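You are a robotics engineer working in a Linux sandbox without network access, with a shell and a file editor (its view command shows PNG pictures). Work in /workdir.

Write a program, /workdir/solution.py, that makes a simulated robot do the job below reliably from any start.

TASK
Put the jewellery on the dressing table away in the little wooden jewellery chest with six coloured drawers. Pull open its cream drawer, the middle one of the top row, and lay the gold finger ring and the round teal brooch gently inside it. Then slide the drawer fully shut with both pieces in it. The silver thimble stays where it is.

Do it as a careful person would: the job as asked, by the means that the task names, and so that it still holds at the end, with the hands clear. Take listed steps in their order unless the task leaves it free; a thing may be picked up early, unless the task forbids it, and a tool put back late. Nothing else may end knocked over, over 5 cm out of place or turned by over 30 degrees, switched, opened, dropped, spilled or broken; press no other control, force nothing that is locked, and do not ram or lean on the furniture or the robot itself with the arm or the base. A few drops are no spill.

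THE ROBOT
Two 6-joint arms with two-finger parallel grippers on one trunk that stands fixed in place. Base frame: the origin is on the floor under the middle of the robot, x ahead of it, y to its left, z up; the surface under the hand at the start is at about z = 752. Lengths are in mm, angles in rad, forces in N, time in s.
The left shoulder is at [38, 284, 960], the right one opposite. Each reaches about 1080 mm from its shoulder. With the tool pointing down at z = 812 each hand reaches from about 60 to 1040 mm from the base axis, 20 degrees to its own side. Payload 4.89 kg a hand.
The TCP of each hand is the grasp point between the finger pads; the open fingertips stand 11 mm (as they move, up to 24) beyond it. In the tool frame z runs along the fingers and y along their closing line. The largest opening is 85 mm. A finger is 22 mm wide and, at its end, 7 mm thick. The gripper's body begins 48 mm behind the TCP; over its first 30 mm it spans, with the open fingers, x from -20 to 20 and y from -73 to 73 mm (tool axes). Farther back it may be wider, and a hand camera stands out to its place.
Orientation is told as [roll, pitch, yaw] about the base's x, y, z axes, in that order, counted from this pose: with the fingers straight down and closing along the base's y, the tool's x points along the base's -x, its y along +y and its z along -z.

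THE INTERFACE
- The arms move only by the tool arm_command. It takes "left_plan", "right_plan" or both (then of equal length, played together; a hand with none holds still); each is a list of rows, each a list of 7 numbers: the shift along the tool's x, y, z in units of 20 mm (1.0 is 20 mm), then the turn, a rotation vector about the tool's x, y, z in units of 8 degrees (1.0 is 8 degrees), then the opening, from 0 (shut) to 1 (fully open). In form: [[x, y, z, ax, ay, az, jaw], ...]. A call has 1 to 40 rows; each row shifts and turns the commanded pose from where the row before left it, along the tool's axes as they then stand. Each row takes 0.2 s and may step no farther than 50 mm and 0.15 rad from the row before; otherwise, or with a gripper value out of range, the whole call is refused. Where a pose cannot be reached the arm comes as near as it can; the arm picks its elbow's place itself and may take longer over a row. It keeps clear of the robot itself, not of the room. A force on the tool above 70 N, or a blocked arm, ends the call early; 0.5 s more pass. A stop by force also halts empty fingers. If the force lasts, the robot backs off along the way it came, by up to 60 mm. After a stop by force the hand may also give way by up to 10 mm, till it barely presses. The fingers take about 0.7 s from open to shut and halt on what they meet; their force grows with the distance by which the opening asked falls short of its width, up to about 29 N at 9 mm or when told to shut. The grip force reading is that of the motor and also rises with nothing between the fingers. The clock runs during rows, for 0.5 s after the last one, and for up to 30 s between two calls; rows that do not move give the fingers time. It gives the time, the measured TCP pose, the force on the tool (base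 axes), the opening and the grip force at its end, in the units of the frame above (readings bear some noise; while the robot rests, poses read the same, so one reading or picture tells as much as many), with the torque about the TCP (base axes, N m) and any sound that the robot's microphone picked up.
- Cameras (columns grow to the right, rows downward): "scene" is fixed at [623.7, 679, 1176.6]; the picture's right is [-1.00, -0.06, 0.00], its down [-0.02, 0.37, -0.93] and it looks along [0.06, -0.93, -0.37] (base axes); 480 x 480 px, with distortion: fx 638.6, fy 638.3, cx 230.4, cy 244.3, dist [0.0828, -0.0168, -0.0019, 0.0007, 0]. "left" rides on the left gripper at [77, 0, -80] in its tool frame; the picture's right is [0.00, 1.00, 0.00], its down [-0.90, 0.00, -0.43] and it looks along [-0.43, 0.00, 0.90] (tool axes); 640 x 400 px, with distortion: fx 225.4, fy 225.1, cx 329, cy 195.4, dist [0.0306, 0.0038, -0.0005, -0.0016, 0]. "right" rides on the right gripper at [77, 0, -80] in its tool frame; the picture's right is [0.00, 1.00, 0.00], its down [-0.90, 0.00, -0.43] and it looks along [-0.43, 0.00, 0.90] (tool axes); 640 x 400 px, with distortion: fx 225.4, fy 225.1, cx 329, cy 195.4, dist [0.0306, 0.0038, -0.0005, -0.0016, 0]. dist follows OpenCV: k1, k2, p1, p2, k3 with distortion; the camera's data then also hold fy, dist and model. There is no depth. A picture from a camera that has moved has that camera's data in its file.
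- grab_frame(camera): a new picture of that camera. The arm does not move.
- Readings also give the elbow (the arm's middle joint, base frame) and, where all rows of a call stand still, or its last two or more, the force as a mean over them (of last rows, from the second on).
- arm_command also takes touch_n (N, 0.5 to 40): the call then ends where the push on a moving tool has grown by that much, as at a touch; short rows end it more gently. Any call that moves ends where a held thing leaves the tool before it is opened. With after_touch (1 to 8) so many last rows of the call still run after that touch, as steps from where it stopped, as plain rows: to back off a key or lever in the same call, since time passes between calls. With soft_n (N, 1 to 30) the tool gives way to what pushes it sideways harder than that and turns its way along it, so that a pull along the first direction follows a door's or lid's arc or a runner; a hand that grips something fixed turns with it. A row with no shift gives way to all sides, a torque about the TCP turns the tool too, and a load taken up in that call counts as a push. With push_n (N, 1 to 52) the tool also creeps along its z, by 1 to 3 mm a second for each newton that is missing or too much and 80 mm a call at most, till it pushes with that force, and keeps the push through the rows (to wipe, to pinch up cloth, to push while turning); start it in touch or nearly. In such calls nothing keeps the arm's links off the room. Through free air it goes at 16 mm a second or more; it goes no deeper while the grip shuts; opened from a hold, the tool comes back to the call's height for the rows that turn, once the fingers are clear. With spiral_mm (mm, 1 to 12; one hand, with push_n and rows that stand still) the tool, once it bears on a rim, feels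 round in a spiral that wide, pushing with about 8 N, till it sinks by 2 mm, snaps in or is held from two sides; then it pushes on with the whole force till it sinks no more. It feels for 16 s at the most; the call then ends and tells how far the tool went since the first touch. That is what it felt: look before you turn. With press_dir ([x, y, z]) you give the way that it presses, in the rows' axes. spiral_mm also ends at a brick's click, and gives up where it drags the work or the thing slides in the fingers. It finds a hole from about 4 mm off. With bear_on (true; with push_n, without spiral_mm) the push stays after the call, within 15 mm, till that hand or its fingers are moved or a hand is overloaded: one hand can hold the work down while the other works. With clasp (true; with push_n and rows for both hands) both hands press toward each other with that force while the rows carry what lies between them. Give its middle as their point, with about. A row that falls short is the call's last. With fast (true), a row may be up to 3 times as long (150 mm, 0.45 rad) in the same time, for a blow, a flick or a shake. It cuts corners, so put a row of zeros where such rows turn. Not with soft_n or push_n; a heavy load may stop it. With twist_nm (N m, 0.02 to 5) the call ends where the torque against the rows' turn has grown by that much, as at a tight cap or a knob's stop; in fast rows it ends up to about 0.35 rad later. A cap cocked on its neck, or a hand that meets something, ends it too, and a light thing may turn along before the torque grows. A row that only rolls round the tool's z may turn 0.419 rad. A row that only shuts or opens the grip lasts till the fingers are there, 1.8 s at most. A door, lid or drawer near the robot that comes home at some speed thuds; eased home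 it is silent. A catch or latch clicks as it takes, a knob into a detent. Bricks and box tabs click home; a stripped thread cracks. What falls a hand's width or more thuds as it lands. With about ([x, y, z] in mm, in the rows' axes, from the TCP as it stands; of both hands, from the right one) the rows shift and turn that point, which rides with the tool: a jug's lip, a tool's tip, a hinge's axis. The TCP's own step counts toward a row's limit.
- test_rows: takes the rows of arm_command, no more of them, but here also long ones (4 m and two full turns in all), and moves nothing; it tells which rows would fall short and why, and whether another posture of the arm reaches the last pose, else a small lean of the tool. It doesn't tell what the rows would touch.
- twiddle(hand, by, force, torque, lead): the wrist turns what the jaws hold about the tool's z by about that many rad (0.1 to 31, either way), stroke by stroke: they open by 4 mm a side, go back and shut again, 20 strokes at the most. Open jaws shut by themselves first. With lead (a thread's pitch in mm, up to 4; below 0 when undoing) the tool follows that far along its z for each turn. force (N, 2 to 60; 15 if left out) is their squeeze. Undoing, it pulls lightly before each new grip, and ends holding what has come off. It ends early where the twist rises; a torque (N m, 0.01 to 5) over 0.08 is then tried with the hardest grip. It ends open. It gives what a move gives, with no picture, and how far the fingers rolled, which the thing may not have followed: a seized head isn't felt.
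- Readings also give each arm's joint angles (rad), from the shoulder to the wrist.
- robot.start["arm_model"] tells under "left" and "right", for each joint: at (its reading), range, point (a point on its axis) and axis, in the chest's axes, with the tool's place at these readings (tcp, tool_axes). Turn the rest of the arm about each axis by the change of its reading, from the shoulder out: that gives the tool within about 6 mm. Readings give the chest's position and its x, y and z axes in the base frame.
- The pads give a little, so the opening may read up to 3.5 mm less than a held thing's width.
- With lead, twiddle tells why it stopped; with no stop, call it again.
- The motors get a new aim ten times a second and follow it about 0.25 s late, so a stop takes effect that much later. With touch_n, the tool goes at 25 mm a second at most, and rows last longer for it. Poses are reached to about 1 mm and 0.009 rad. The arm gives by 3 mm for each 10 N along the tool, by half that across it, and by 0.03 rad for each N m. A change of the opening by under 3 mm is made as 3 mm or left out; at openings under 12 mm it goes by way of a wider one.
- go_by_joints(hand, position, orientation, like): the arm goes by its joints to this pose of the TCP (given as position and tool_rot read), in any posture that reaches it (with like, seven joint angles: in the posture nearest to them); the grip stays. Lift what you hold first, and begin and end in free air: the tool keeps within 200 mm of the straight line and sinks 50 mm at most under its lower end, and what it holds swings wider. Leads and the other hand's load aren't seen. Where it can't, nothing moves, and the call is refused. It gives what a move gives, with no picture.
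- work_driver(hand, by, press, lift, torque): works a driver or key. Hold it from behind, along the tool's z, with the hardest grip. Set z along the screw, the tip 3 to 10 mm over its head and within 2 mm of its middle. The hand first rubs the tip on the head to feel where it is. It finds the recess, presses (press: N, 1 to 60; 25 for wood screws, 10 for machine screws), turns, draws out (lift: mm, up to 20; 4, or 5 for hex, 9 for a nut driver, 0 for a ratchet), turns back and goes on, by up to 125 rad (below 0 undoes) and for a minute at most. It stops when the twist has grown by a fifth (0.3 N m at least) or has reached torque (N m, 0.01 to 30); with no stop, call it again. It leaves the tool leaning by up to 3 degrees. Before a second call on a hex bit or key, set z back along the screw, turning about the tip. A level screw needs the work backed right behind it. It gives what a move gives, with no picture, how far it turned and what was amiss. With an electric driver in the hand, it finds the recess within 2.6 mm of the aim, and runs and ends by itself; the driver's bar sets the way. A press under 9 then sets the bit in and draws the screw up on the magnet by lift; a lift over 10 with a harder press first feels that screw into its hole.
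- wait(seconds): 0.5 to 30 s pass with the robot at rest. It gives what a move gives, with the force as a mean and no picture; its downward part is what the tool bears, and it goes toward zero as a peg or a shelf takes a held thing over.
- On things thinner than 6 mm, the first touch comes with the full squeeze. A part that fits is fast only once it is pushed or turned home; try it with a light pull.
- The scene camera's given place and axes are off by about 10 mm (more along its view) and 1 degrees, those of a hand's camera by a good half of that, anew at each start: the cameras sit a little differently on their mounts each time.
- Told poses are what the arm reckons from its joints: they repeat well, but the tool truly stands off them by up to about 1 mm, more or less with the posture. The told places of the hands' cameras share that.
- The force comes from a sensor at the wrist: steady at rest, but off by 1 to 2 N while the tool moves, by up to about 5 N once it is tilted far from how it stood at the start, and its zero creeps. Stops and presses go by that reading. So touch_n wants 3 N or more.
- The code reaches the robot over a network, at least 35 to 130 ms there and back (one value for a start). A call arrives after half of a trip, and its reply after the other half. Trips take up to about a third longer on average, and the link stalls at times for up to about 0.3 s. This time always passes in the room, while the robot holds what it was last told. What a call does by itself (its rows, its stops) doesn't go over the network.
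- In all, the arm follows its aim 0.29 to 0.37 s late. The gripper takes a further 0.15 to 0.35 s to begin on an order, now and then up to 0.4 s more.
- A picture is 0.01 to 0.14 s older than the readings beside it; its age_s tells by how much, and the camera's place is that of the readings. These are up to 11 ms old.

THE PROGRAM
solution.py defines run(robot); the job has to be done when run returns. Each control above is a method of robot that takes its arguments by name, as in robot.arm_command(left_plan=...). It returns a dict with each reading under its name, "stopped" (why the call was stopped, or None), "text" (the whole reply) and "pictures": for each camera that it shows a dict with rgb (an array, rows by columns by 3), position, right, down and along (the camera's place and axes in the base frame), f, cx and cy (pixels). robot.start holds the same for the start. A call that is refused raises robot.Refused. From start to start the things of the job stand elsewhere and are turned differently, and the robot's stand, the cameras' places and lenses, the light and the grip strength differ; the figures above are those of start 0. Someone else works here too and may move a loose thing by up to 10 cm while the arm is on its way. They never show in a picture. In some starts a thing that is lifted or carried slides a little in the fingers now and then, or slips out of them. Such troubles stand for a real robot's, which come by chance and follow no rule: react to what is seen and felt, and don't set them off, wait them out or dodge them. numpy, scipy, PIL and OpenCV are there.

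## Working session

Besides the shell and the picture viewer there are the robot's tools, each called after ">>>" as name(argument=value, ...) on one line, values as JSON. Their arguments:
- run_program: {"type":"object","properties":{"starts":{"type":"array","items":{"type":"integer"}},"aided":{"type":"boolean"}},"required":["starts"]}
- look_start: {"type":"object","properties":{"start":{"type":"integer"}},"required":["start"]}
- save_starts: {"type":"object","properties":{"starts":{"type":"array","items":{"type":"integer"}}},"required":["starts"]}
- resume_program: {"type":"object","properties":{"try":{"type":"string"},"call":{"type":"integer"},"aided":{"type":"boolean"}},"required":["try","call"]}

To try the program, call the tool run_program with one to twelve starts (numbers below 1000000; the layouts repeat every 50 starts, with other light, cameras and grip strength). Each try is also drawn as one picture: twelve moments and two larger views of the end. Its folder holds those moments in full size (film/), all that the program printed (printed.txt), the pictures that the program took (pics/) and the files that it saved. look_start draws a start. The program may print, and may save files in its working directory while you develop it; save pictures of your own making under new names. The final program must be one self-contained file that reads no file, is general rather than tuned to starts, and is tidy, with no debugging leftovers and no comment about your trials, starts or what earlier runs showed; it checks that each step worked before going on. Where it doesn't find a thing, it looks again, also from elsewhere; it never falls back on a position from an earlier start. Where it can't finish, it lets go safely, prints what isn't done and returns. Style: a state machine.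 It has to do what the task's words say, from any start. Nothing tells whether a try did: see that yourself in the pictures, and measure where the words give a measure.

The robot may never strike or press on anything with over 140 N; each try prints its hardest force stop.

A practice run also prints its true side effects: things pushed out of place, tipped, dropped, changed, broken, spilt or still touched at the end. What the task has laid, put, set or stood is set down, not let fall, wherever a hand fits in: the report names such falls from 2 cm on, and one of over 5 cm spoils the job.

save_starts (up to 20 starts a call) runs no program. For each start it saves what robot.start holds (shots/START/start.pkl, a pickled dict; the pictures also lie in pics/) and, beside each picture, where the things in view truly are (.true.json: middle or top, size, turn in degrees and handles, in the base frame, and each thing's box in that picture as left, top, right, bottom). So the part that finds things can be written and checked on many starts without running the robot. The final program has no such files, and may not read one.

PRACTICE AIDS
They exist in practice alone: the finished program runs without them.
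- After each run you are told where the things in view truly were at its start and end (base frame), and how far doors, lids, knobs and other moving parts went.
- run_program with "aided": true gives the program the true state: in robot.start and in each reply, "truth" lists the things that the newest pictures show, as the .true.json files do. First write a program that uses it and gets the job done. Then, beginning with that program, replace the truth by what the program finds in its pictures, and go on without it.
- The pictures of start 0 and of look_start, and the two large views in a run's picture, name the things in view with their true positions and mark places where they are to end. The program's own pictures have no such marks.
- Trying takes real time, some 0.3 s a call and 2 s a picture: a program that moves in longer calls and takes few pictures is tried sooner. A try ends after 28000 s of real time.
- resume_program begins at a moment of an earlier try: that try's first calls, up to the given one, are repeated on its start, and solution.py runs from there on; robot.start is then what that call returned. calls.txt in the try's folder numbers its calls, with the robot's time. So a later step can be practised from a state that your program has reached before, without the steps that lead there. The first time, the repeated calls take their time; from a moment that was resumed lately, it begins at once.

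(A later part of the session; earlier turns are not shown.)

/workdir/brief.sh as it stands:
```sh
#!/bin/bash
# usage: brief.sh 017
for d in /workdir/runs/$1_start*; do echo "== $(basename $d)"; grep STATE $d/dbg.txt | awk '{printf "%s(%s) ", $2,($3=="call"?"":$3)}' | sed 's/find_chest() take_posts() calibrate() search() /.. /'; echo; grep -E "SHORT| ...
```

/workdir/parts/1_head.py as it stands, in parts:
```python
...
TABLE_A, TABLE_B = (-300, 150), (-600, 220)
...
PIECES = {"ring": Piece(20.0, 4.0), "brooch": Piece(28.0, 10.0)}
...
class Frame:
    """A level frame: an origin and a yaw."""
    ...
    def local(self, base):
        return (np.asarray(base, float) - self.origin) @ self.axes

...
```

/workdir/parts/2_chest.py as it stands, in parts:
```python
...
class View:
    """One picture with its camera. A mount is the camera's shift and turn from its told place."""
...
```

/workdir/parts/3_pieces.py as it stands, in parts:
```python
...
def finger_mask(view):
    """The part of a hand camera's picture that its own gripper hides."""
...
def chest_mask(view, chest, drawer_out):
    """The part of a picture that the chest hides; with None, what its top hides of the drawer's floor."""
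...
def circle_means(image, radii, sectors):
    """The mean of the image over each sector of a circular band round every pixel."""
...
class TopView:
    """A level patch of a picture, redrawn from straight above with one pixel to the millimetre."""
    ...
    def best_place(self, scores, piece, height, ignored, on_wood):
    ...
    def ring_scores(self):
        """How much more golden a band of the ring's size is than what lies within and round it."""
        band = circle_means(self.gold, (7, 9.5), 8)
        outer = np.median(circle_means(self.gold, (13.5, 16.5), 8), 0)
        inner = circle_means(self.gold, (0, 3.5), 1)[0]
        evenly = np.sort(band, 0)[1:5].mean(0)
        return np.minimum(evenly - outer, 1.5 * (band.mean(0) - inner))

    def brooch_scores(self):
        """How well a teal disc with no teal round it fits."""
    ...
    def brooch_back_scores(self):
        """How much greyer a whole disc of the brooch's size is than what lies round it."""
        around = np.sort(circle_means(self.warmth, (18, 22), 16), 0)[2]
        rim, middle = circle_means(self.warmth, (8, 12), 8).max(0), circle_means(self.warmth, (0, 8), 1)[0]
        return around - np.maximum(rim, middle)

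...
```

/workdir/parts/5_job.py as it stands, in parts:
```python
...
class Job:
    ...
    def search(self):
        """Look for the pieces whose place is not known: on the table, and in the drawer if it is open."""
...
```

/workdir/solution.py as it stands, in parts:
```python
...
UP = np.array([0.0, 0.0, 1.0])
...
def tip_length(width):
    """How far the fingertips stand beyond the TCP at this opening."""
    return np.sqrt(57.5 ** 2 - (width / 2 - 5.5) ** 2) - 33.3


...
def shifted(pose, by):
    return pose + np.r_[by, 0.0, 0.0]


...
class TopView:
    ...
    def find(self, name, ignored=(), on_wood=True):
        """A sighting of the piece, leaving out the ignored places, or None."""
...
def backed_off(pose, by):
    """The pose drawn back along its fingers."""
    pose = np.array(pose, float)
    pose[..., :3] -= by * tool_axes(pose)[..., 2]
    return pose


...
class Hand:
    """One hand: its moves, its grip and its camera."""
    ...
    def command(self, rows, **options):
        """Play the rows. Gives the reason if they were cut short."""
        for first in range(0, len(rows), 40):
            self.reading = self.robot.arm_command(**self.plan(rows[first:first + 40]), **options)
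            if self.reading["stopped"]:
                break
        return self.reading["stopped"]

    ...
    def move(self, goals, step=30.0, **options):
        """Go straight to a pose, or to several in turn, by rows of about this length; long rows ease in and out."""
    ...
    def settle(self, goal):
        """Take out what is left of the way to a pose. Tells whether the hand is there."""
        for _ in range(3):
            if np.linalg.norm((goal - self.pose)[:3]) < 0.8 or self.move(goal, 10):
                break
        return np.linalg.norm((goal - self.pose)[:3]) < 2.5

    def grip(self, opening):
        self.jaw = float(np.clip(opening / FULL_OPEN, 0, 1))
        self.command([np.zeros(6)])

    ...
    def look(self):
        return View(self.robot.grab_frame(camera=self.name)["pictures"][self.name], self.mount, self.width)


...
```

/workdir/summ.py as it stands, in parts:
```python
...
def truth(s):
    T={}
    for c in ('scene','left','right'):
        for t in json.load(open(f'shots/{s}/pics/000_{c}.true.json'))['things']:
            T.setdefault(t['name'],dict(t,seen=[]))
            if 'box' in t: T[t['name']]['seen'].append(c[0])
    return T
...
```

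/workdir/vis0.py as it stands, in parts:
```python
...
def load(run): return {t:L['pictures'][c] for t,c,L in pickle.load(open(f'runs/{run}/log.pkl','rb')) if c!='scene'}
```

```bash
cd /workdir && ./brief.sh 017; sed -n '/STATE search/,$p' runs/017_start13/dbg.txt; sed -n '/STATE pick ring/,$p' runs/017_start10/dbg.txt
```

```text
== 017_start10
.. open_drawer() pick(ring) lay_in(ring) lost(ring) search() shut_drawer() pick(ring) 
   mv r 61.4 23  [-92.9, -86.4, 156.6, 0.1, -0.2] F [0.0, -0.4, -0.4] w 0.0 g 31.0  STOP stopped in row 17 (right hand): the held thing left the tool; the commanded pose is now the measured one heard: thud
== 017_start11
.. open_drawer() pick(ring) lay_in(ring) pick(brooch) lay_in(brooch) shut_drawer() finish() 
== 017_start13
.. pick(ring) 
== 017_start16
.. open_drawer() pick(ring) lay_in(ring) pick(brooch) lay_in(brooch) shut_drawer() finish() 
   mv r 133.1 15 {'soft_n': 5} [-20.8, 0.3, 110.2, 0.0, 18.1] F [-5.0, -3.2, 0.4] w 14.1 g 35.7   heard: thud
== 017_start18
.. open_drawer() pick(ring) lay_in(ring) pick(brooch) lay_in(brooch) shut_drawer() finish() 
== 017_start21
.. open_drawer() pick(ring) lay_in(ring) pick(brooch) lay_in(brooch) shut_drawer() finish() 
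== 017_start25
.. open_drawer() pick(ring) lay_in(ring) pick(brooch) lay_in(brooch) shut_drawer() finish() 
== 017_start4
.. open_drawer() pick(ring) lay_in(ring) pick(brooch) lay_in(brooch) shut_drawer() finish() 
== 017_start5
.. open_drawer() pick(ring) lay_in(ring) pick(brooch) lay_in(brooch) shut_drawer() finish() 
== 017_start8
.. open_drawer() pick(ring) lay_in(ring) pick(brooch) lay_in(brooch) shut_drawer() finish() 
STATE search  call 13
   mv r 21.3 9  [-120.5, -110.0, 175.4, 0.1, 0.1] F [-0.4, 0.4, 0.2] w 85.3 g 0.1  
  look 5
  find ring 0.265 [484.0, 147.5, 753.6] [-206.5, -23.1, 2.0]
  find brooch 0.983 [489.1, 148.1, 753.6] [-201.4, -22.6, 2.0]
  small [[493.0, 144.0], [538.0, -151.0]]
STATE pick ring call 15
   mv r 24.0 4  [-170.0, -90.5, 259.6, 0.2, -0.4] F [0.0, 0.3, -0.4] w 85.3 g 0.0  
  look 6
STATE pick ring call 28
   mv r 44.5 1  [-59.3, -0.1, 184.8, -0.5, 5.8] F [-0.8, 0.2, -0.8] w 36.1 g 0.0  
   mv r 48.0 14  [-192.8, -237.1, 67.8, -0.4, -0.1] F [-0.2, 0.2, 0.3] w 36.1 g 0.1  
  look 8
  find ring 0.268 [539.3, -67.0, 753.9] [-194.0, -237.0, 2.0]
  small [[580.0, -150.0]]
   mv r 49.5 3  [-194.4, -237.1, 38.5, -0.4, -0.1] F [-0.5, 0.6, -0.1] w 36.1 g 0.0  
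   mv r 50.8 3 {'touch_n': 4} [-194.3, -237.2, 29.2, -0.4, -0.1] F [0.1, 0.8, 0.0] w 36.1 g 0.0  
   mv r 53.0 10 {'touch_n': 3} [-194.6, -237.2, 23.2, 0.1, -0.0] F [0.1, 0.4, 0.5] w 36.1 g 0.1  touch
   mv r 53.9 1  [-194.6, -237.2, 23.3, 0.1, -0.0] F [-0.6, 0.2, 0.7] w 36.1 g 0.2  
   mv r 55.4 1  [-194.4, -236.9, 24.2, 0.1, -0.0] F [-0.3, 0.6, 2.4] w 20.0 g 38.9  
   mv r 56.9 4  [-194.3, -236.8, 53.7, 0.1, -0.1] F [-0.7, -0.3, -0.3] w 20.0 g 38.0  
STATE lay_in ring call 37
   mv r 61.4 23  [-92.9, -86.4, 156.6, 0.1, -0.2] F [0.0, -0.4, -0.4] w 0.0 g 31.0  STOP stopped in row 17 (right hand): the held thing left the tool; the commanded pose is now the measured one heard: thud
STATE lost ring call 38
   mv r 62.6 3  [-92.9, -86.4, 176.7, 0.1, -0.1] F [0.3, 0.2, -0.4] w 0.0 g 31.4  
STATE search  call 39
   mv r 63.7 2  [-119.8, -110.4, 175.1, 0.1, -0.1] F [0.3, 0.5, 0.2] w 0.0 g 30.8  
   mv r 65.6 1  [-119.8, -110.3, 175.2, 0.1, -0.1] F [0.6, 0.3, 0.0] w 85.1 g 0.0  
  look 9
  find ring 0.1 [854.4, -37.5, 753.9] [121.2, -208.5, 2.0]
  small [[558.0, 146.0], [580.0, -149.0]]
STATE shut_drawer  call 42
   mv r 68.0 4  [-135.7, 0.7, 163.4, -0.0, 18.1] F [-0.1, 0.0, -1.0] w 85.1 g 0.0  
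  look 10
  fit [732.1, 170.5, 751.9] -0.0 49
  spot [742.49, 170.3, 744.8, 0.07] 2.2
  fit [732.1, 170.5, 751.9] -0.0 49
   mv r 69.8 1  [-135.2, 0.1, 163.6, 0.2, 18.1] F [-0.3, -0.2, -1.0] w 40.5 g 0.1  
   mv r 70.8 2  [-128.0, -0.4, 140.3, -0.1, 18.0] F [-1.0, 0.6, -1.3] w 40.5 g 0.0  
   mv r 73.1 8 {'touch_n': 5} [-118.0, -0.2, 110.5, -0.1, 18.0] F [-1.2, 0.3, -0.6] w 40.5 g 0.0  
   mv r 74.8 1  [-117.9, -0.3, 110.5, -0.1, 18.0] F [-1.2, 0.0, -0.5] w 14.0 g 38.4  
   mv r 79.2 18 {'soft_n': 5} [-31.1, 0.1, 110.4, 0.2, 17.6] F [-1.0, -2.9, 0.2] w 14.0 g 38.9  
   mv r 82.9 15 {'soft_n': 5} [-21.3, -0.1, 110.5, 0.0, 17.5] F [-4.4, -3.2, -1.1] w 14.0 g 39.1  
   mv r 84.8 1  [-21.3, -0.1, 110.5, 0.0, 17.5] F [-0.8, 0.5, -1.3] w 39.6 g 0.1  
   mv r 86.3 4  [-33.5, 0.8, 153.7, 0.0, 17.5] F [-0.1, -0.1, -1.2] w 39.6 g 0.1  
   mv r 87.6 3  [-60.5, -0.7, 184.9, 0.0, 5.7] F [-0.1, 0.9, -0.1] w 39.6 g 0.0  
   mv r 89.1 1  [-60.2, -0.7, 185.0, 0.0, 5.6] F [0.2, 0.9, -0.3] w 85.1 g 0.1  
  look 11
  fit [732.7, 171.0, 751.9] 0.1 116
  drawer [0.0, 0.66]
STATE pick ring call 55
   mv r 91.3 6  [-169.8, -90.1, 259.9, -0.1, 0.1] F [0.3, 0.2, -0.5] w 85.1 g 0.0  
  look 12
```

```bash
cd /workdir && sed -n 26,42p runs/017_start10/calls.txt | cut -c1-200; cat exp_grip.py; python3 - <<'EOF'
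import pickle,sys,numpy as np,cv2
exec(open('parts/1_head.py').read()+open('parts/2_chest.py').read()+open('parts/3_pieces.py').read())
V=pickle.load(open('runs/017_start13/views.pkl','rb'))
v=V[5]; view=View(v['pic'],v['mount'],v['opening']); C=Frame(*v['chest'])
t=TopView(view,C,(-300,0),(-200,50),2.0,finger_mask(view))
V2=pickle.load(open('runs/017_start10/views.pkl','rb'))
v=V2[9]; view2=View(v['pic'],v['mount'],v['opening']); C2=Frame(*v['chest'])
im=np.hstack([cv2.resize((t.rgb*255).astype(np.uint8),None,fx=2,fy=2), np.pad(cv2.resize(np.asarray(v['pic']['rgb']),None,fx=1.2,fy=1.2),((0,120),(0,0),(0,0)))])
cv2.imwrite('m.png',im[...,::-1])
EOF
```

```text
26 41.1 s arm_command
27 42.6 s arm_command
28 42.6 s grab_frame
29 44.5 s arm_command
30 48.0 s arm_command
31 48.1 s grab_frame
32 49.5 s arm_command
33 50.8 s arm_command
34 53.0 s arm_command
35 53.9 s arm_command
36 55.4 s arm_command
37 56.9 s arm_command
38 61.4 s arm_command
39 62.6 s arm_command
40 63.7 s arm_command
41 65.6 s arm_command
42 65.7 s grab_frame

def run(robot):
    global Arm
    Arm=lambda *a:None
    h=Hand(robot,'right'); h.jaw=44/85; p0=h.pose; z0=p0[2]-tip_length(44.4)
    G=lambda:'%.1f/%.1f'%(h.width,h.reading['right_gripper_force'])
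    def at(hh,w): p=p0.copy(); p[2]=z0+hh+tip_length(w); return p
    def cen():
        v=h.look(); im=np.asarray(v.picture['rgb'],float)[200:290,285:375]; m=np.clip((im[...,2]-im[...,0])/(im.sum(2)+30)-0.01,0,0.05)
        y,x=np.indices(m.shape); return '%.1f,%.1f'%((m*x).sum()/m.sum(),(m*y).sum()/m.sum())
    def where():
        h.move(at(45,36),10); v=h.look(); top=TopView(v,Frame(*p0[:2],z0,0),(-80,80),(-80,80),2.0,finger_mask(v)); return top.find('brooch')
    q0=p0[:2]-where()[:2]
    rng=np.random.default_rng(0); y0=p0[3]
    for rep in range(6):
      o=[]
      for ask in (26.8,26.2,0):
        p0[3]=y0+rng.uniform(-.2,.2)
        h.move(at(4,40),10); h.grip(40); h.move(at(-5,40),1.2,touch_n=3)
        h.move(shifted(h.pose,UP*(tip_length(28)-tip_length(40)-0.7)),2)
        h.grip(ask)
        h.move(at(7,28),5); o+=[ask,G(),cen()]; t=h.reading['clock']
        rows=[np.array([0,-s*0.25,0,0,0,0]) for s in (1,1,-1,-1,-1,-1,1,1)*20]
        r=h.command(rows); o+=['LOST %.0f'%(h.reading['clock']-t) if r else '',G(),cen(),'|']
        if not r: h.move(at(4,28),5); h.move(at(-4,28),1,touch_n=3)
        h.grip(40); q=where()
        if q is None: print(*o); return
        p0[:2]=q[:2]+q0
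      print(*o)
```

View /workdir/m.png

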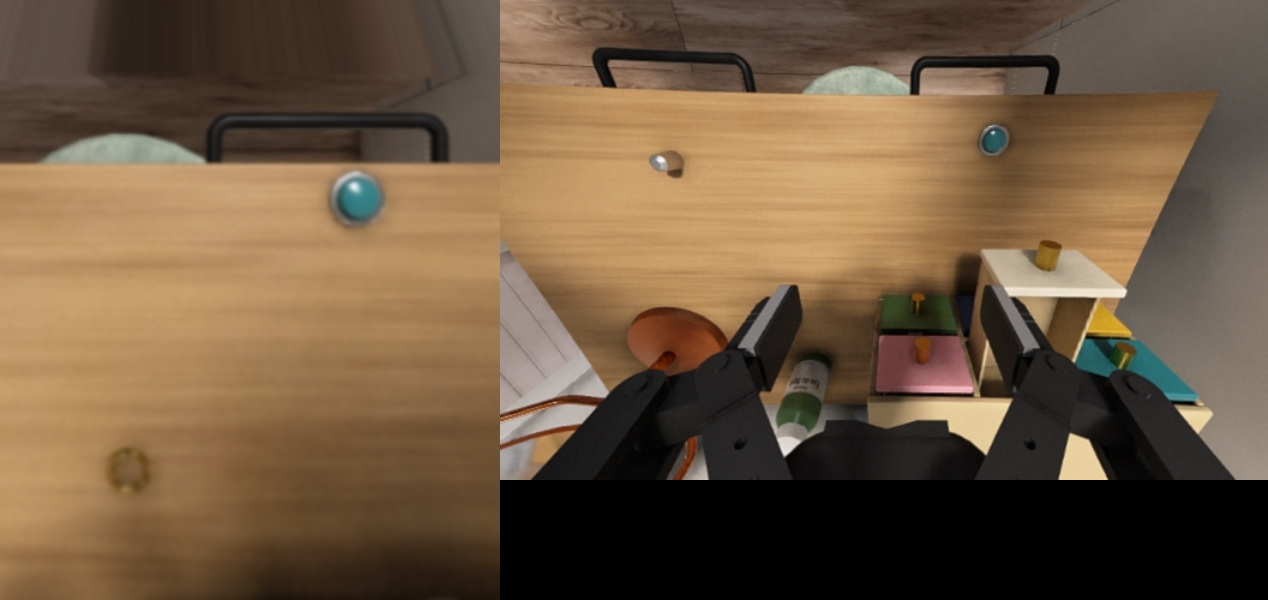

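```bash
cd /workdir && cat > exp_ring.py <<'EOF'


def run(robot):
    global Arm
    Arm=lambda *a:None
    h=Hand(robot,'right'); h.jaw=36/85; p0=h.pose; z0=752.0
    G=lambda:'%.1f/%.1f'%(h.width,h.squeeze)
    o=[]
    for ask in (19.6,19.3,19.0,18.7,18.4,18.1,17.5,16,0):
        h.grip(ask); h.command([np.zeros(6)]*2); o+=[ask,G(),'|']; h.grip(28)
    print(*o)
    h.grip(18.8); h.command([np.zeros(6)]*2); print(G())
    h.move(backed_off(h.pose,30),8); print(G())
    p=h.pose
    for k in range(4):
        r=h.move([shifted(p,[100,0,0]),shifted(p,[100,100,100]),shifted(p,[100,0,0]),p],18); print(r,G(),h.reading['clock'])
        if r: break
EOF
cat parts/*.py exp_ring.py > solution.py
```

```text
(no output)
```

>>> resume_program(try="017_start10", call=35)

```text
start 10: the program ran to its end; ended at 119 s after 34 calls; force stops 0; side effects: ring is still touched; picture: runs/018_start10/film.png
truly, at the start (base frame, mm): trinket chest cream drawer middle [783.0, 170.0, 839.0], slid to 0.0 (shut 0.0, open 100.0); finger ring middle [540.0, -68.0, 754.0], turned 118.0 degrees; brooch middle [560.0, 150.0, 757.0], turned 70.0 degrees; thimble middle [581.0, -150.0, 762.0], turned -90.0 degrees; table mirror glass middle [818.0, -220.0, 932.0], turned to 0.0 degrees (shut 0.0, open 60.0); trinket chest pink drawer middle [783.0, 85.0, 839.0], slid to 0.0 (shut 0.0, open 100.0); trinket chest green drawer middle [783.0, 85.0, 777.0], slid to 0.0 (shut 0.0, open 100.0); perfume bottle middle [858.0, -50.0, 802.0], turned -90.0 degrees; table mirror middle [818.0, -221.0, 842.0], turned -105.0 degrees; trinket chest middle [811.0, 170.0, 817.0], turned -90.0 degrees; trinket chest blue drawer middle [783.0, 170.0, 777.0], slid to 0.0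 (shut 0.0, open 100.0)
truly, at the end (base frame, mm): trinket chest cream drawer middle [686.0, 170.0, 839.0], slid to 96.4 (shut 0.0, open 100.0); finger ring middle [541.0, -67.0, 784.0], turned 120.0 degrees; trinket chest cream drawer floor top [695.0, 170.0, 824.0], turned -90.0 degrees; brooch middle [560.0, 150.0, 757.0], turned 70.0 degrees; thimble middle [581.0, -150.0, 762.0], turned -90.0 degrees; dressing table right drawer middle [673.0, -175.0, 650.0], slid to 0.0 (shut 0.0, open 289.0); trinket chest green drawer middle [783.0, 85.0, 777.0], slid to 0.0 (shut 0.0, open 100.0); trinket chest pink drawer middle [783.0, 85.0, 839.0], slid to 0.0 (shut 0.0, open 100.0); dressing table left drawer middle [673.0, 155.0, 650.0], slid to 0.0 (shut 0.0, open 289.0); perfume bottle middle [858.0, -50.0, 802.0], turned -90.0 degrees; table mirror middle [818.0, -221.0, 842.0], turned -105.0 degrees; trinket chest blue drawer middle [783.0, 170.0, 777.0], slid to 0.0 (shut 0.0, open 100.0); trinket chest middle [811.0, 170.0, 817.0], turned -90.0 degrees; trinket chest yellow drawer middle [783.0, 254.0, 777.0], slid to 0.0 (shut 0.0, open 100.0); trinket chest teal drawer middle [783.0, 254.0, 839.0], slid to 0.0 (shut 0.0, open 100.0); dressing stool middle [628.0, -10.0, 224.0], turned -60.0 degrees
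truly, parts that move: trinket chest cream drawer slides from 0 (shut) to 100 (open) mm: 0 at the start, 0 to 96.4 on the way, 96.4 at the end; table mirror glass turns from 0 (shut) to 60 (open) degrees: 0 at the start, 0 to 0 on the way, 0 at the end; trinket chest pink drawer slides from 0 (shut) to 100 (open) mm: 0 at the start, 0 to 0 on the way, 0 at the end; trinket chest green drawer slides from 0 (shut) to 100 (open) mm: 0 at the start, 0 to 0 on the way, 0 at the end; trinket chest blue drawer slides from 0 (shut) to 100 (open) mm: 0 at the start, 0 to 0 on the way, 0 at the end; trinket chest teal drawer slides from 0 (shut) to 100 (open) mm: 0 at the start, 0 to 0 on the way, 0 at the end; trinket chest yellow drawer slides from 0 (shut) to 100 (open) mm: 0 at the start, 0 to 0 on the way, 0 at the end; dressing table left drawer slides from 0 (shut) to 289 (open) mm: 0 at the start, 0 to 0 on the way, 0 at the end
19.6 20.0/1.0 | 19.3 20.0/3.0 | 19.0 20.0/3.8 | 18.7 20.0/17.8 | 18.4 20.0/18.0 | 18.1 20.0/17.8 | 17.5 20.0/18.3 | 16 20.0/22.6 | 0 20.0/39.3 |
20.0/2.7
20.0/1.7
None 20.0/2.7 99.6
None 20.0/2.3 105.9
None 20.0/2.6 112.2
None 20.0/2.7 118.5
```

```bash
cd /workdir && for d in runs/00[78]_* runs/01[67]_*; do python3 - $d <<'EOF'
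import sys,re
L=open(sys.argv[1]+'/dbg.txt').read().split('\n'); st=''; o=[]
for l in L:
    if l.startswith('STATE'): st=l; o.append('|') if ('pick ring' in l) else 0
    elif l.startswith('   mv') and 'ring' in st and 'lost' not in st:
        w=float(l.split(' w ')[1].split()[0])
        if w<25 and (not o or o[-1]!=str(w)): o.append(str(w))
print(sys.argv[1][5:],*o)
EOF
done
```

```text
007_start0 | 20.0
007_start2 | 22.7 19.9
007_start23 | 22.8
007_start3 | 22.1
008_start1 | 19.8
008_start12 | | | | | | | | | | | | | | | |
008_start15 | 22.9 22.4
008_start6 | 20.0
008_start7 | 20.2 | 20.2
008_start9 | 19.9
016_start0 | 20.0
016_start12 | 20.0 | 21.9
016_start14 | 20.0
016_start23 | 22.8
016_start6 | 20.0
016_start7 | 20.2 | 20.2
017_start10 | 20.0 0.0 |
017_start11 | 20.1
017_start13 |
017_start16 | 20.1
017_start18 | 21.8
017_start21 | 20.0
017_start25 | 19.9
017_start4 | 22.3 20.0
017_start5 | 20.0
017_start8 | 22.0 19.9
```

```bash
cd /workdir && cat > exp_ring.py <<'EOF'


def run(robot):
    global Arm
    Arm=lambda *a:None
    h=Hand(robot,'right'); h.jaw=36/85; p0=h.pose; z0=p0[2]+0.7-tip_length(20)
    G=lambda:'%.1f/%.0f'%(h.width,h.squeeze)
    def at(hh,w): p=p0.copy(); p[2]=z0+hh+tip_length(w); return p
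    def where():
        h.move(at(45,36),10); v=h.look(); top=TopView(v,Frame(*p0[:2],z0,0),(-60,130),(-130,130),2.0,finger_mask(v)); s=top.find('ring'); return s and s.point
    q0=p0[:2]-where()[:2]
    rng=np.random.default_rng(0); y0=p0[3]; home=p0[:2]+[40,30]
    for rep in range(14):
      o=[]
      for ask in (0,17):
        p0[3]=y0+rng.uniform(-.2,.2)
        h.move(at(10,36),10); h.settle(at(10,36)); h.move(at(4,36),10); h.move(at(-5,36),1.2,touch_n=3)
        h.move(shifted(h.pose,UP*(tip_length(20)-tip_length(36)-0.7)),2)
        h.grip(ask); o+=[ask,G()]
        p0[:2]=home
        h.move(shifted(h.pose,UP*8),5); h.move(at(8,20),15); t=h.reading['clock']
        rows=[np.array([0,-s*0.7,0,0,0,0]) for s in (.5,1,.5,-.5,-1,-1,-1,-.5,.5,1,.5,-.5,0)*12]
        rows=[np.array([0,-s*0.7,0,0,0,0]) for s in (.5,1,.5,-.5,-1,-.5,-.5,-1,-.5,.5,1,.5)*12]
        r=h.command(rows); o+=['LOST %.0f'%(h.reading['clock']-t) if r else '',G(),'|']
        if not r: p0[3]+=0.4; h.move(at(4,20),5); h.move(at(-4,20),1,touch_n=3)
        h.grip(36); p0[3]=y0; q=where()
        if q is None: print(*o); return
        p0[:2]=q[:2]+q0
      print(*o)
EOF
cat parts/*.py exp_ring.py > solution.py
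```

```text
(no output)
```

>>> resume_program(try="017_start10", call=35)

```text
start 10: the program ran to its end; ended at 1178 s after 417 calls; force stops 0; side effects: none; picture: runs/019_start10/film.png
truly, at the start (base frame, mm): trinket chest cream drawer middle [783.0, 170.0, 839.0], slid to 0.0 (shut 0.0, open 100.0); finger ring middle [540.0, -68.0, 754.0], turned 118.0 degrees; brooch middle [560.0, 150.0, 757.0], turned 70.0 degrees; thimble middle [581.0, -150.0, 762.0], turned -90.0 degrees; table mirror glass middle [818.0, -220.0, 932.0], turned to 0.0 degrees (shut 0.0, open 60.0); trinket chest pink drawer middle [783.0, 85.0, 839.0], slid to 0.0 (shut 0.0, open 100.0); trinket chest green drawer middle [783.0, 85.0, 777.0], slid to 0.0 (shut 0.0, open 100.0); perfume bottle middle [858.0, -50.0, 802.0], turned -90.0 degrees; table mirror middle [818.0, -221.0, 842.0], turned -105.0 degrees; trinket chest middle [811.0, 170.0, 817.0], turned -90.0 degrees; trinket chest blue drawer middle [783.0, 170.0, 777.0], slid to 0.0 (shut 0.0, open 100.0)
truly, at the end (base frame, mm): trinket chest cream drawer middle [686.0, 170.0, 839.0], slid to 96.4 (shut 0.0, open 100.0); finger ring middle [579.0, -38.0, 754.0], turned 116.0 degrees; trinket chest cream drawer floor top [695.0, 170.0, 824.0], turned -90.0 degrees; brooch middle [560.0, 150.0, 757.0], turned 70.0 degrees; thimble middle [581.0, -150.0, 762.0], turned -90.0 degrees; dressing table right drawer middle [673.0, -175.0, 650.0], slid to 0.0 (shut 0.0, open 289.0); trinket chest pink drawer middle [783.0, 85.0, 839.0], slid to 0.0 (shut 0.0, open 100.0); trinket chest green drawer middle [783.0, 85.0, 777.0], slid to 0.0 (shut 0.0, open 100.0); dressing table left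 drawer middle [673.0, 155.0, 650.0], slid to 0.0 (shut 0.0, open 289.0); perfume bottle middle [858.0, -50.0, 802.0], turned -90.0 degrees; trinket chest blue drawer middle [783.0, 170.0, 777.0], slid to 0.0 (shut 0.0, open 100.0); table mirror middle [818.0, -221.0, 842.0], turned -105.0 degrees; trinket chest middle [811.0, 170.0, 817.0], turned -90.0 degrees; trinket chest teal drawer middle [783.0, 254.0, 839.0], slid to 0.0 (shut 0.0, open 100.0); trinket chest yellow drawer middle [783.0, 254.0, 777.0], slid to 0.0 (shut 0.0, open 100.0); dressing stool middle [628.0, -10.0, 224.0], turned -60.0 degrees
truly, parts that move: trinket chest cream drawer slides from 0 (shut) to 100 (open) mm: 0 at the start, 0 to 96.4 on the way, 96.4 at the end; table mirror glass turns from 0 (shut) to 60 (open) degrees: 0 at the start, 0 to 0 on the way, 0 at the end; trinket chest pink drawer slides from 0 (shut) to 100 (open) mm: 0 at the start, 0 to 0 on the way, 0 at the end; trinket chest green drawer slides from 0 (shut) to 100 (open) mm: 0 at the start, 0 to 0 on the way, 0 at the end; trinket chest blue drawer slides from 0 (shut) to 100 (open) mm: 0 at the start, 0 to 0 on the way, 0 at the end; dressing table right drawer slides from 0 (shut) to 289 (open) mm: 0 at the start, 0 to 0 on the way, 0 at the end; dressing table left drawer slides from 0 (shut) to 289 (open) mm: 0 at the start, 0 to 0 on the way, 0 at the end; trinket chest yellow drawer slides from 0 (shut) to 100 (open) mm: 0 at the start, 0 to 0 on the way, 0 at the end
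0 20.0/39  20.0/39 | 17 22.3/29  20.0/22 |
0 22.8/38  22.8/38 | 17 20.0/19 LOST 15 17.2/0 |
0 22.3/39 LOST 26 0.0/30 | 17 20.0/18  20.0/18 |
0 22.8/39  20.0/39 | 17 22.8/29 LOST 28 16.8/0 |
0 20.0/39 LOST 26 0.0/32 | 17 22.8/33  20.0/20 |
0 22.8/39  22.8/39 | 17 20.0/19 LOST 7 17.7/0 |
0 22.3/39  20.0/39 | 17 22.3/30 LOST 21 17.7/0 |
0 20.0/39 LOST 8 0.0/32 | 17 20.0/19  20.0/19 |
0 20.0/39  20.0/39 | 17 22.8/34  20.0/19 |
0 22.8/39  22.8/39 | 17 20.0/18 LOST 26 6.4/0 |
0 20.0/39 LOST 4 0.0/31 | 17 20.0/19 LOST 26 14.5/0 |
0 20.0/39 LOST 4 0.0/31 | 17 20.0/18  20.0/18 |
0 22.8/38  20.0/38 | 17 22.8/34  22.8/34 |
0 22.8/38  20.0/39 | 17 22.8/34  22.8/33 |
```

```bash
cd /workdir && python3 - <<'EOF'
s=open('exp_ring.py').read()
s=s.replace("for ask in (0,17):","for ask in (1,1):").replace("h.grip(ask); o+=[ask,G()]","""ask=19.1
        for k in range(6):
            h.grip(ask); h.command([np.zeros(6)]*2); o+=['%.1f:'%ask+G()]
            if 1.6<h.squeeze<8: break
            ask=(h.width-0.9 if h.width-0.9>ask+0.2 else ask+0.2) if h.squeeze>=8 else min(ask-0.3,h.width-0.9)
            h.grip(28)""").replace("'%.1f/%.0f'","'%.1f/%.1f'")
open('exp_ring2.py','w').write(s)
EOF
cat parts/*.py exp_ring2.py > solution.py
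```

```text
(no output)
```

>>> resume_program(try="017_start10", call=35)

```text
start 10: the program ran to its end; ended at 1515 s after 573 calls; force stops 0; side effects: none; picture: runs/020_start10/film.png
truly, at the start (base frame, mm): trinket chest cream drawer middle [783.0, 170.0, 839.0], slid to 0.0 (shut 0.0, open 100.0); finger ring middle [540.0, -68.0, 754.0], turned 118.0 degrees; brooch middle [560.0, 150.0, 757.0], turned 70.0 degrees; thimble middle [581.0, -150.0, 762.0], turned -90.0 degrees; table mirror glass middle [818.0, -220.0, 932.0], turned to 0.0 degrees (shut 0.0, open 60.0); trinket chest pink drawer middle [783.0, 85.0, 839.0], slid to 0.0 (shut 0.0, open 100.0); trinket chest green drawer middle [783.0, 85.0, 777.0], slid to 0.0 (shut 0.0, open 100.0); perfume bottle middle [858.0, -50.0, 802.0], turned -90.0 degrees; table mirror middle [818.0, -221.0, 842.0], turned -105.0 degrees; trinket chest middle [811.0, 170.0, 817.0], turned -90.0 degrees; trinket chest blue drawer middle [783.0, 170.0, 777.0], slid to 0.0 (shut 0.0, open 100.0)
truly, at the end (base frame, mm): trinket chest cream drawer middle [686.0, 170.0, 839.0], slid to 96.4 (shut 0.0, open 100.0); finger ring middle [580.0, -37.0, 754.0], turned 56.0 degrees; trinket chest cream drawer floor top [695.0, 170.0, 824.0], turned -90.0 degrees; brooch middle [560.0, 150.0, 757.0], turned 70.0 degrees; thimble middle [581.0, -150.0, 762.0], turned -90.0 degrees; dressing table right drawer middle [673.0, -175.0, 650.0], slid to 0.0 (shut 0.0, open 289.0); trinket chest pink drawer middle [783.0, 85.0, 839.0], slid to 0.0 (shut 0.0, open 100.0); trinket chest green drawer middle [783.0, 85.0, 777.0], slid to 0.0 (shut 0.0, open 100.0); dressing table left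 drawer middle [673.0, 155.0, 650.0], slid to 0.0 (shut 0.0, open 289.0); perfume bottle middle [858.0, -50.0, 802.0], turned -90.0 degrees; trinket chest blue drawer middle [783.0, 170.0, 777.0], slid to 0.0 (shut 0.0, open 100.0); table mirror middle [818.0, -221.0, 842.0], turned -105.0 degrees; trinket chest middle [811.0, 170.0, 817.0], turned -90.0 degrees; trinket chest teal drawer middle [783.0, 254.0, 839.0], slid to 0.0 (shut 0.0, open 100.0); trinket chest yellow drawer middle [783.0, 254.0, 777.0], slid to 0.0 (shut 0.0, open 100.0); dressing stool middle [628.0, -10.0, 224.0], turned -60.0 degrees
truly, parts that move: trinket chest cream drawer slides from 0 (shut) to 100 (open) mm: 0 at the start, 0 to 96.4 on the way, 96.4 at the end; table mirror glass turns from 0 (shut) to 60 (open) degrees: 0 at the start, 0 to 0 on the way, 0 at the end; trinket chest pink drawer slides from 0 (shut) to 100 (open) mm: 0 at the start, 0 to 0 on the way, 0 at the end; trinket chest green drawer slides from 0 (shut) to 100 (open) mm: 0 at the start, 0 to 0 on the way, 0 at the end; trinket chest blue drawer slides from 0 (shut) to 100 (open) mm: 0 at the start, 0 to 0 on the way, 0 at the end; dressing table right drawer slides from 0 (shut) to 289 (open) mm: 0 at the start, 0 to 0 on the way, 0 at the end; dressing table left drawer slides from 0 (shut) to 289 (open) mm: 0 at the start, 0 to 0 on the way, 0 at the end; trinket chest yellow drawer slides from 0 (shut) to 100 (open) mm: 0 at the start, 0 to 0 on the way, 0 at the end
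19.1:20.0/2.3  20.0/3.0 | 19.1:22.8/18.6 21.9:22.8/2.6  22.8/3.2 |
19.1:20.0/3.9  20.0/3.6 | 19.1:22.8/19.0 21.9:22.8/2.6  22.8/2.3 |
19.1:22.8/17.9 21.9:22.8/15.4 22.1:22.8/15.6 22.3:22.8/16.2 22.5:22.8/0.1 21.9:22.8/15.9  28.1/0.1 | 19.1:22.8/18.3 21.9:22.8/2.9  22.8/3.2 |
19.1:20.0/0.3 18.8:20.0/3.5  20.0/3.9 | 19.1:22.3/18.6 21.4:22.3/16.4 21.6:22.3/3.8  22.3/4.3 |
19.1:20.0/2.4  20.0/2.5 | 19.1:22.8/3.0  20.0/1.9 |
19.1:22.8/18.1 21.9:22.8/3.8  22.8/3.2 | 19.1:20.0/1.2 18.8:20.0/3.0  20.0/3.6 |
19.1:20.0/3.2  20.0/3.5 | 19.1:22.3/18.1 21.4:22.3/2.5  22.3/2.4 |
19.1:20.0/2.3  20.0/2.5 | 19.1:22.8/18.1 21.9:22.8/2.6  22.8/2.5 |
19.1:20.0/10.3 19.3:20.0/1.4 19.0:20.0/7.0  20.0/6.6 | 19.1:22.8/21.1 21.9:22.8/16.1 22.1:22.8/15.4 22.3:22.8/2.4  22.8/2.2 |
19.1:20.0/4.5  20.0/3.7 | 19.1:22.3/18.1 21.4:22.3/15.8 21.6:22.3/2.1  22.3/2.3 |
19.1:20.0/2.1  20.0/2.0 | 19.1:22.3/18.3 21.4:22.3/2.8  22.3/2.7 |
19.1:22.8/21.0 21.9:22.8/2.4  22.8/2.1 | 19.1:20.0/3.7  20.0/4.0 |
19.1:22.8/18.1 21.9:22.8/3.1  22.8/2.8 | 19.1:20.0/0.9 18.8:20.0/3.3  20.0/3.4 |
19.1:20.0/3.8  20.0/3.8 | 19.1:22.8/18.7 21.9:22.8/2.5  22.8/3.0 |
```

```bash
cd /workdir
cat summ.py | head -20; cat > t_find.py <<'EOF'
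import pickle,sys,glob,re,numpy as np,cv2
exec(open('parts/1_head.py').read()+open('parts/2_chest.py').read()+open('parts/3_pieces.py').read())
from summ import truth
for d in sorted(glob.glob('runs/*_start*/views.pkl')):
    s=int(re.search(r'start(\d+)',d).group(1))
    if s%50>=30: continue
    V=[v for v in pickle.load(open(d,'rb')) if v['state']=='search']
    if not V: continue
    v=V[0]; T=truth(s%50); view=View(v['pic'],v['mount'],v['opening']); C=Frame(*v['chest'])
    t=TopView(view,C,TABLE_A,TABLE_B,2.0,np.maximum(finger_mask(view),chest_mask(view,C,0)))
    o=d[5:-10].ljust(12)
    for nm,key,f,h in (('ring','finger ring',t.ring_scores,0),('brooch','brooch',t.brooch_scores,4)):
        p=np.array(T[key]['centre'],float)
        sc,q=t.best_place(f(),PIECES[nm],h,(),True)
        sc2,q2=t.best_place(f(),PIECES[nm],h,[q+[x,y,0] for x in (-6,6) for y in (-6,6)],True)
        o+=' | %s %.2f err %5.1f 2nd %.2f %s'%(nm,sc,np.linalg.norm((q-p)[:2]),sc2,C.local(q2)[:2].round())
    sc,q=t.best_place(t.brooch_back_scores(),PIECES['brooch'],7,[np.array(T['brooch']['centre'],float)],True)
    print(o,'| back %.2f'%sc,C.local(q)[:2].round())
EOF
python3 t_find.py
```

```text
import pickle, json, glob, numpy as np, sys
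from PIL import Image
def truth(s):
    T={}
    for c in ('scene','left','right'):
        for t in json.load(open(f'shots/{s}/pics/000_{c}.true.json'))['things']:
            T.setdefault(t['name'],dict(t,seen=[]))
            if 'box' in t: T[t['name']]['seen'].append(c[0])
    return T
if __name__=='__main__':
  for s in range(30):
    d=pickle.load(open(f'shots/{s}/start.pkl','rb')); T=truth(s)
    print('==',s,'L',d['left_position'],d['left_tool_rot'],'R',d['right_position'],d['right_tool_rot'],'chest',d['chest position'],'scene',d['pictures']['scene']['position'])
    for n,t in T.items():
        if 'chest' in n and 'cream' not in n: continue
        if 'switch' in n or 'dressing table' in n or 'glass' in n: continue
        print('   ',n,t.get('centre',t.get('top')),t.get('size',''),t.get('yaw',''),t.get('handles',''),t.get('axis',''),t.get('shut_open',''),t.get('foot_top_z',''),''.join(t['seen']))
006_start23  | ring 0.18 err   2.3 2nd 0.09 [ 116. -230.] | brooch 1.00 err   4.0 2nd 0.00 [ -77. -189.] | back 0.01 [-179.   82.]
007_start0   | ring 0.18 err   0.5 2nd 0.12 [ -70. -218.] | brooch 0.99 err   2.0 2nd 0.01 [-157. -330.] | back 0.01 [-149. -328.]
007_start2   | ring 0.26 err   1.9 2nd 0.10 [  99. -208.] | brooch 1.00 err   1.3 2nd 0.00 [ -77. -189.] | back 0.01 [ -73. -148.]
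007_start23  | ring 0.17 err   2.5 2nd 0.08 [-106. -290.] | brooch 1.00 err   4.3 2nd 0.00 [ -77. -189.] | back 0.01 [ 116. -222.]
007_start3   | ring 0.20 err   1.9 2nd 0.09 [ 117. -213.] | brooch 1.00 err   2.0 2nd 0.00 [-233.   14.] | back 0.01 [-115.   94.]
008_start1   | ring 0.24 err   0.7 2nd 0.09 [  86. -225.] | brooch 1.00 err   2.0 2nd 0.00 [ -77. -189.] | back 0.01 [-154.   75.]
008_start12  | ring 0.24 err   1.3 2nd 0.08 [ 110. -226.] | brooch 1.00 err   2.1 2nd 0.00 [ -77. -189.] | back 0.01 [-148. -182.]
008_start15  | ring 0.22 err   3.2 2nd 0.15 [  75. -224.] | brooch 1.00 err   3.8 2nd 0.02 [-155. -332.] | back 0.01 [  -7. -334.]
008_start6   | ring 0.26 err   1.4 2nd 0.09 [ -75. -347.] | brooch 1.00 err   3.2 2nd 0.00 [ -77. -189.] | back 0.01 [-178. -251.]
008_start7   | ring 0.19 err   0.6 2nd 0.10 [ -47. -232.] | brooch 1.00 err   3.3 2nd 0.05 [-231. -304.] | back 0.01 [-120.   92.]
008_start9   | ring 0.24 err   0.8 2nd 0.09 [  82. -235.] | brooch 0.99 err   1.3 2nd 0.00 [ -77. -189.] | back 0.01 [-154.   68.]
016_start0   | ring 0.20 err   0.7 2nd 0.12 [ -70. -218.] | brooch 0.99 err   2.3 2nd 0.01 [-157. -329.] | back 0.03 [ 109. -216.]
016_start12  | ring 0.23 err   0.9 2nd 0.09 [ 110. -228.] | brooch 1.00 err   1.8 2nd 0.00 [ -77. -189.] | back 0.01 [  82. -150.]
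016_start14  | ring 0.28 err   1.7 2nd 0.12 [  86. -227.] | brooch 1.00 err   2.7 2nd 0.00 [ -77. -189.] | back 0.01 [ 122. -534.]
016_start23  | ring 0.19 err   2.5 2nd 0.09 [ 115. -230.] | brooch 1.00 err   4.4 2nd 0.00 [ -77. -189.] | back 0.03 [ 116. -222.]
016_start6   | ring 0.25 err   1.2 2nd 0.07 [ -87. -362.] | brooch 1.00 err   3.1 2nd 0.00 [ -77. -189.] | back 0.01 [-74.  72.]
016_start7   | ring 0.20 err   0.6 2nd 0.11 [ 114. -228.] | brooch 1.00 err   2.9 2nd 0.05 [-232. -307.] | back 0.01 [-120.   92.]
017_start10  | ring 0.26 err   0.9 2nd 0.13 [ 115. -225.] | brooch 0.99 err   1.0 2nd 0.01 [-156. -330.] | back 0.01 [-141. -189.]
017_start11  | ring 0.19 err   1.3 2nd 0.09 [  77. -225.] | brooch 1.00 err   1.8 2nd 0.00 [ -77. -189.] | back 0.01 [-153.   94.]
017_start13  | ring 0.26 err 182.6 2nd 0.20 [ -65. -136.] | brooch 0.98 err   1.9 2nd 0.01 [-157. -330.] | back 0.01 [-150. -329.]
017_start16  | ring 0.20 err   1.6 2nd 0.09 [-126. -175.] | brooch 1.00 err   3.1 2nd 0.00 [ -77. -189.] | back 0.02 [ 124. -244.]
017_start18  | ring 0.23 err   1.1 2nd 0.09 [  84. -228.] | brooch 0.99 err   3.6 2nd 0.00 [ -77. -189.] | back 0.01 [ -96. -127.]
017_start21  | ring 0.24 err   1.1 2nd 0.11 [  67. -209.] | brooch 1.00 err   3.5 2nd 0.00 [ -77. -189.] | back 0.01 [  64. -459.]
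017_start25  | ring 0.18 err   1.7 2nd 0.09 [ -95. -166.] | brooch 0.98 err   3.2 2nd 0.00 [ -77. -189.] | back 0.03 [-148. -328.]
017_start4   | ring 0.16 err   1.8 2nd 0.10 [ 115. -225.] | brooch 0.99 err   4.4 2nd 0.00 [ -77. -189.] | back 0.01 [-141. -188.]
017_start5   | ring 0.27 err   1.6 2nd 0.09 [  83. -227.] | brooch 1.00 err   3.2 2nd 0.00 [-240. -354.] | back 0.01 [-151. -328.]
017_start8   | ring 0.25 err   1.8 2nd 0.07 [  89. -230.] | brooch 1.00 err   4.5 2nd 0.00 [ -77. -189.] | back 0.01 [-176. -211.]
```

```bash
cd /workdir && cat > t_patch.py <<'EOF'
import pickle,sys,glob,re,numpy as np,cv2
exec(open('parts/1_head.py').read()+open('parts/2_chest.py').read()+open('parts/3_pieces.py').read())
from summ import truth
rows=[[],[],[]]
def patch(t,q):
    r,c,_=(t.frame.local(q)-t.corner).round().astype(int)
    im=np.pad(t.rgb,((20,20),(20,20),(0,0)))[r:r+40,c:c+40]
    return cv2.resize(np.clip(im*255*1.2,0,255).astype(np.uint8),(76,76))
for d in sorted(glob.glob('runs/01[67]_start*/views.pkl')):
    s=int(re.search(r'start(\d+)',d).group(1)); V=pickle.load(open(d,'rb'))
    v=[v for v in V if v['state']=='search'][0]; T=truth(s%50); view=View(v['pic'],v['mount'],v['opening']); C=Frame(*v['chest'])
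    t=TopView(view,C,TABLE_A,TABLE_B,2.0,np.maximum(finger_mask(view),chest_mask(view,C,0)))
    p=np.array(T['finger ring']['centre'],float)
    rows[0].append(patch(t,p))
    sc,q=t.best_place(t.ring_scores(),PIECES['ring'],0,[p],True); rows[1].append(patch(t,q))
    W=[v for v in V if v['state']=='lay_in' and v['piece']=='ring' and v['opening']>80]
    if W:
        v=W[0]; view=View(v['pic'],v['mount'],v['opening']); C=Frame(*v['chest'])
        t=TopView(view,C,(6-v['out'],25),(-38,39),74,np.maximum(finger_mask(view),chest_mask(view,C,None)))
        sc,q=t.best_place(t.ring_scores(),PIECES['ring'],0,[],False); rows[2].append(patch(t,q))
        sc2,q2=t.best_place(t.ring_scores(),PIECES['ring'],0,[q],False); print(s,'%.2f %.2f'%(sc,sc2),C.local(q).round(),C.local(q2).round())
    else: rows[2].append(rows[1][-1]*0)
cv2.imwrite('m.png',np.vstack([np.hstack(r) for r in rows])[...,::-1])
EOF
python3 t_patch.py
```

```text
0 0.26 0.01 [-36.   0.  74.] [24. 18. 74.]
12 0.19 0.02 [-35.   0.  74.] [-67.   9.  74.]
14 0.24 0.03 [-36.   0.  74.] [ 24. -12.  74.]
23 0.15 0.01 [-36.   0.  74.] [-41. -12.  74.]
6 0.28 0.03 [-37.  -0.  74.] [24. 16. 74.]
7 0.28 0.02 [-36.  -0.  74.] [-3. 27. 74.]
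11 0.40 0.03 [-29.  -0.  74.] [ -5. -24.  74.]
16 0.18 0.01 [-34.   0.  74.] [-63. -21.  74.]
18 0.35 0.03 [-27.  -1.  74.] [-40.  -6.  74.]
21 0.29 0.02 [-23.   1.  74.] [-11.   6.  74.]
25 0.28 0.02 [-22.  -1.  74.] [-18. -15.  74.]
4 0.20 0.01 [-31.   1.  74.] [-18.  -4.  74.]
5 0.28 0.04 [-36.   0.  74.] [-44.  25.  74.]
8 0.25 0.01 [-37.   0.  74.] [-43. -18.  74.]
```

View /workdir/m.png

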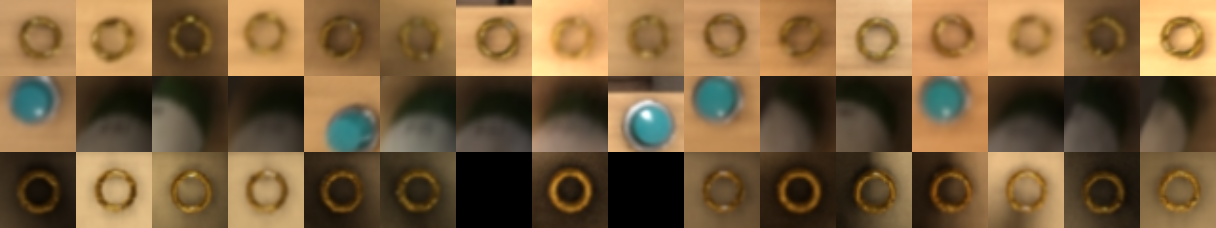

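```bash
cd /workdir && python3 - <<'EOF'
import re
p='parts/3_pieces.py'; s=open(p).read()
s=s.replace('''        """How much more golden a band of the ring's size is than what lies within and round it."""
''','''        """How much more golden a band of the ring's size is than what lies within and round it, where nothing is green."""
''') if False else s
s=s.replace('''        evenly = np.sort(band, 0)[1:5].mean(0)
        return np.minimum(evenly - outer, 1.5 * (band.mean(0) - inner))
''','''        evenly = np.sort(band, 0)[1:5].mean(0)
        greenish = circle_means((self.teal > 0.02).astype(np.float32), (0, 11), 1)[0] > 0.06
        return np.minimum(evenly - outer, 1.5 * (band.mean(0) - inner)) * ~greenish
''')
open(p,'w').write(s)
EOF
python3 t_find.py | cut -c1-60; python3 t_patch.py
```

```text
006_start23  | ring 0.18 err   2.3 2nd 0.06 [ 121. -209.] | 
007_start0   | ring 0.18 err   0.5 2nd 0.06 [ 114. -207.] | 
007_start2   | ring 0.26 err   1.9 2nd 0.06 [-240. -241.] | 
007_start23  | ring 0.17 err   2.5 2nd 0.07 [ 121. -209.] | 
007_start3   | ring 0.20 err   1.9 2nd 0.04 [ 115. -441.] | 
008_start1   | ring 0.24 err   0.7 2nd 0.05 [  90. -222.] | 
008_start12  | ring 0.24 err   1.3 2nd 0.05 [ 121. -207.] | 
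008_start15  | ring 0.22 err   3.2 2nd 0.06 [  87. -229.] | 
008_start6   | ring 0.26 err   1.4 2nd 0.03 [  88. -224.] | 
008_start7   | ring 0.19 err   0.6 2nd 0.03 [ 115. -445.] | 
008_start9   | ring 0.24 err   0.8 2nd 0.05 [  91. -229.] | 
016_start0   | ring 0.20 err   0.7 2nd 0.06 [ 115. -207.] | 
016_start12  | ring 0.23 err   0.9 2nd 0.07 [ 119. -207.] | 
016_start14  | ring 0.28 err   1.7 2nd 0.02 [  75. -468.] | 
016_start23  | ring 0.19 err   2.5 2nd 0.05 [ 118. -233.] | 
016_start6   | ring 0.25 err   1.2 2nd 0.03 [ 100. -201.] | 
016_start7   | ring 0.20 err   0.6 2nd 0.04 [-214. -351.] | 
017_start10  | ring 0.26 err   0.9 2nd 0.03 [-225. -341.] | 
017_start11  | ring 0.19 err   1.3 2nd 0.09 [  77. -225.] | 
017_start13  | ring 0.20 err   1.7 2nd 0.05 [ 119. -206.] | 
017_start16  | ring 0.20 err   1.6 2nd 0.07 [  84. -228.] | 
017_start18  | ring 0.23 err   1.1 2nd 0.09 [  84. -228.] | 
017_start21  | ring 0.24 err   1.1 2nd 0.05 [ 125. -218.] | 
017_start25  | ring 0.18 err   1.7 2nd 0.08 [ 100. -229.] | 
017_start4   | ring 0.16 err   1.8 2nd 0.05 [ 117. -230.] | 
017_start5   | ring 0.27 err   1.6 2nd 0.04 [ -6. -55.] | br
017_start8   | ring 0.25 err   1.8 2nd 0.07 [  89. -230.] | 
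0 0.26 0.01 [-36.   0.  74.] [24. 18. 74.]
12 0.19 0.02 [-35.   0.  74.] [-67.   9.  74.]
14 0.24 0.03 [-36.   0.  74.] [ 24. -12.  74.]
23 0.15 0.01 [-36.   0.  74.] [-41. -12.  74.]
6 0.28 0.03 [-37.  -0.  74.] [24. 16. 74.]
7 0.28 0.02 [-36.  -0.  74.] [-3. 27. 74.]
11 0.40 0.03 [-29.  -0.  74.] [ -5. -24.  74.]
16 0.18 0.01 [-34.   0.  74.] [-63. -21.  74.]
18 0.35 0.03 [-27.  -1.  74.] [-40.  -6.  74.]
21 0.29 0.02 [-23.   1.  74.] [-11.   6.  74.]
25 0.28 0.02 [-22.  -1.  74.] [-18. -15.  74.]
4 0.20 0.01 [-31.   1.  74.] [-18.  -4.  74.]
5 0.28 0.04 [-36.   0.  74.] [-44.  25.  74.]
8 0.25 0.01 [-37.   0.  74.] [-43. -18.  74.]
```

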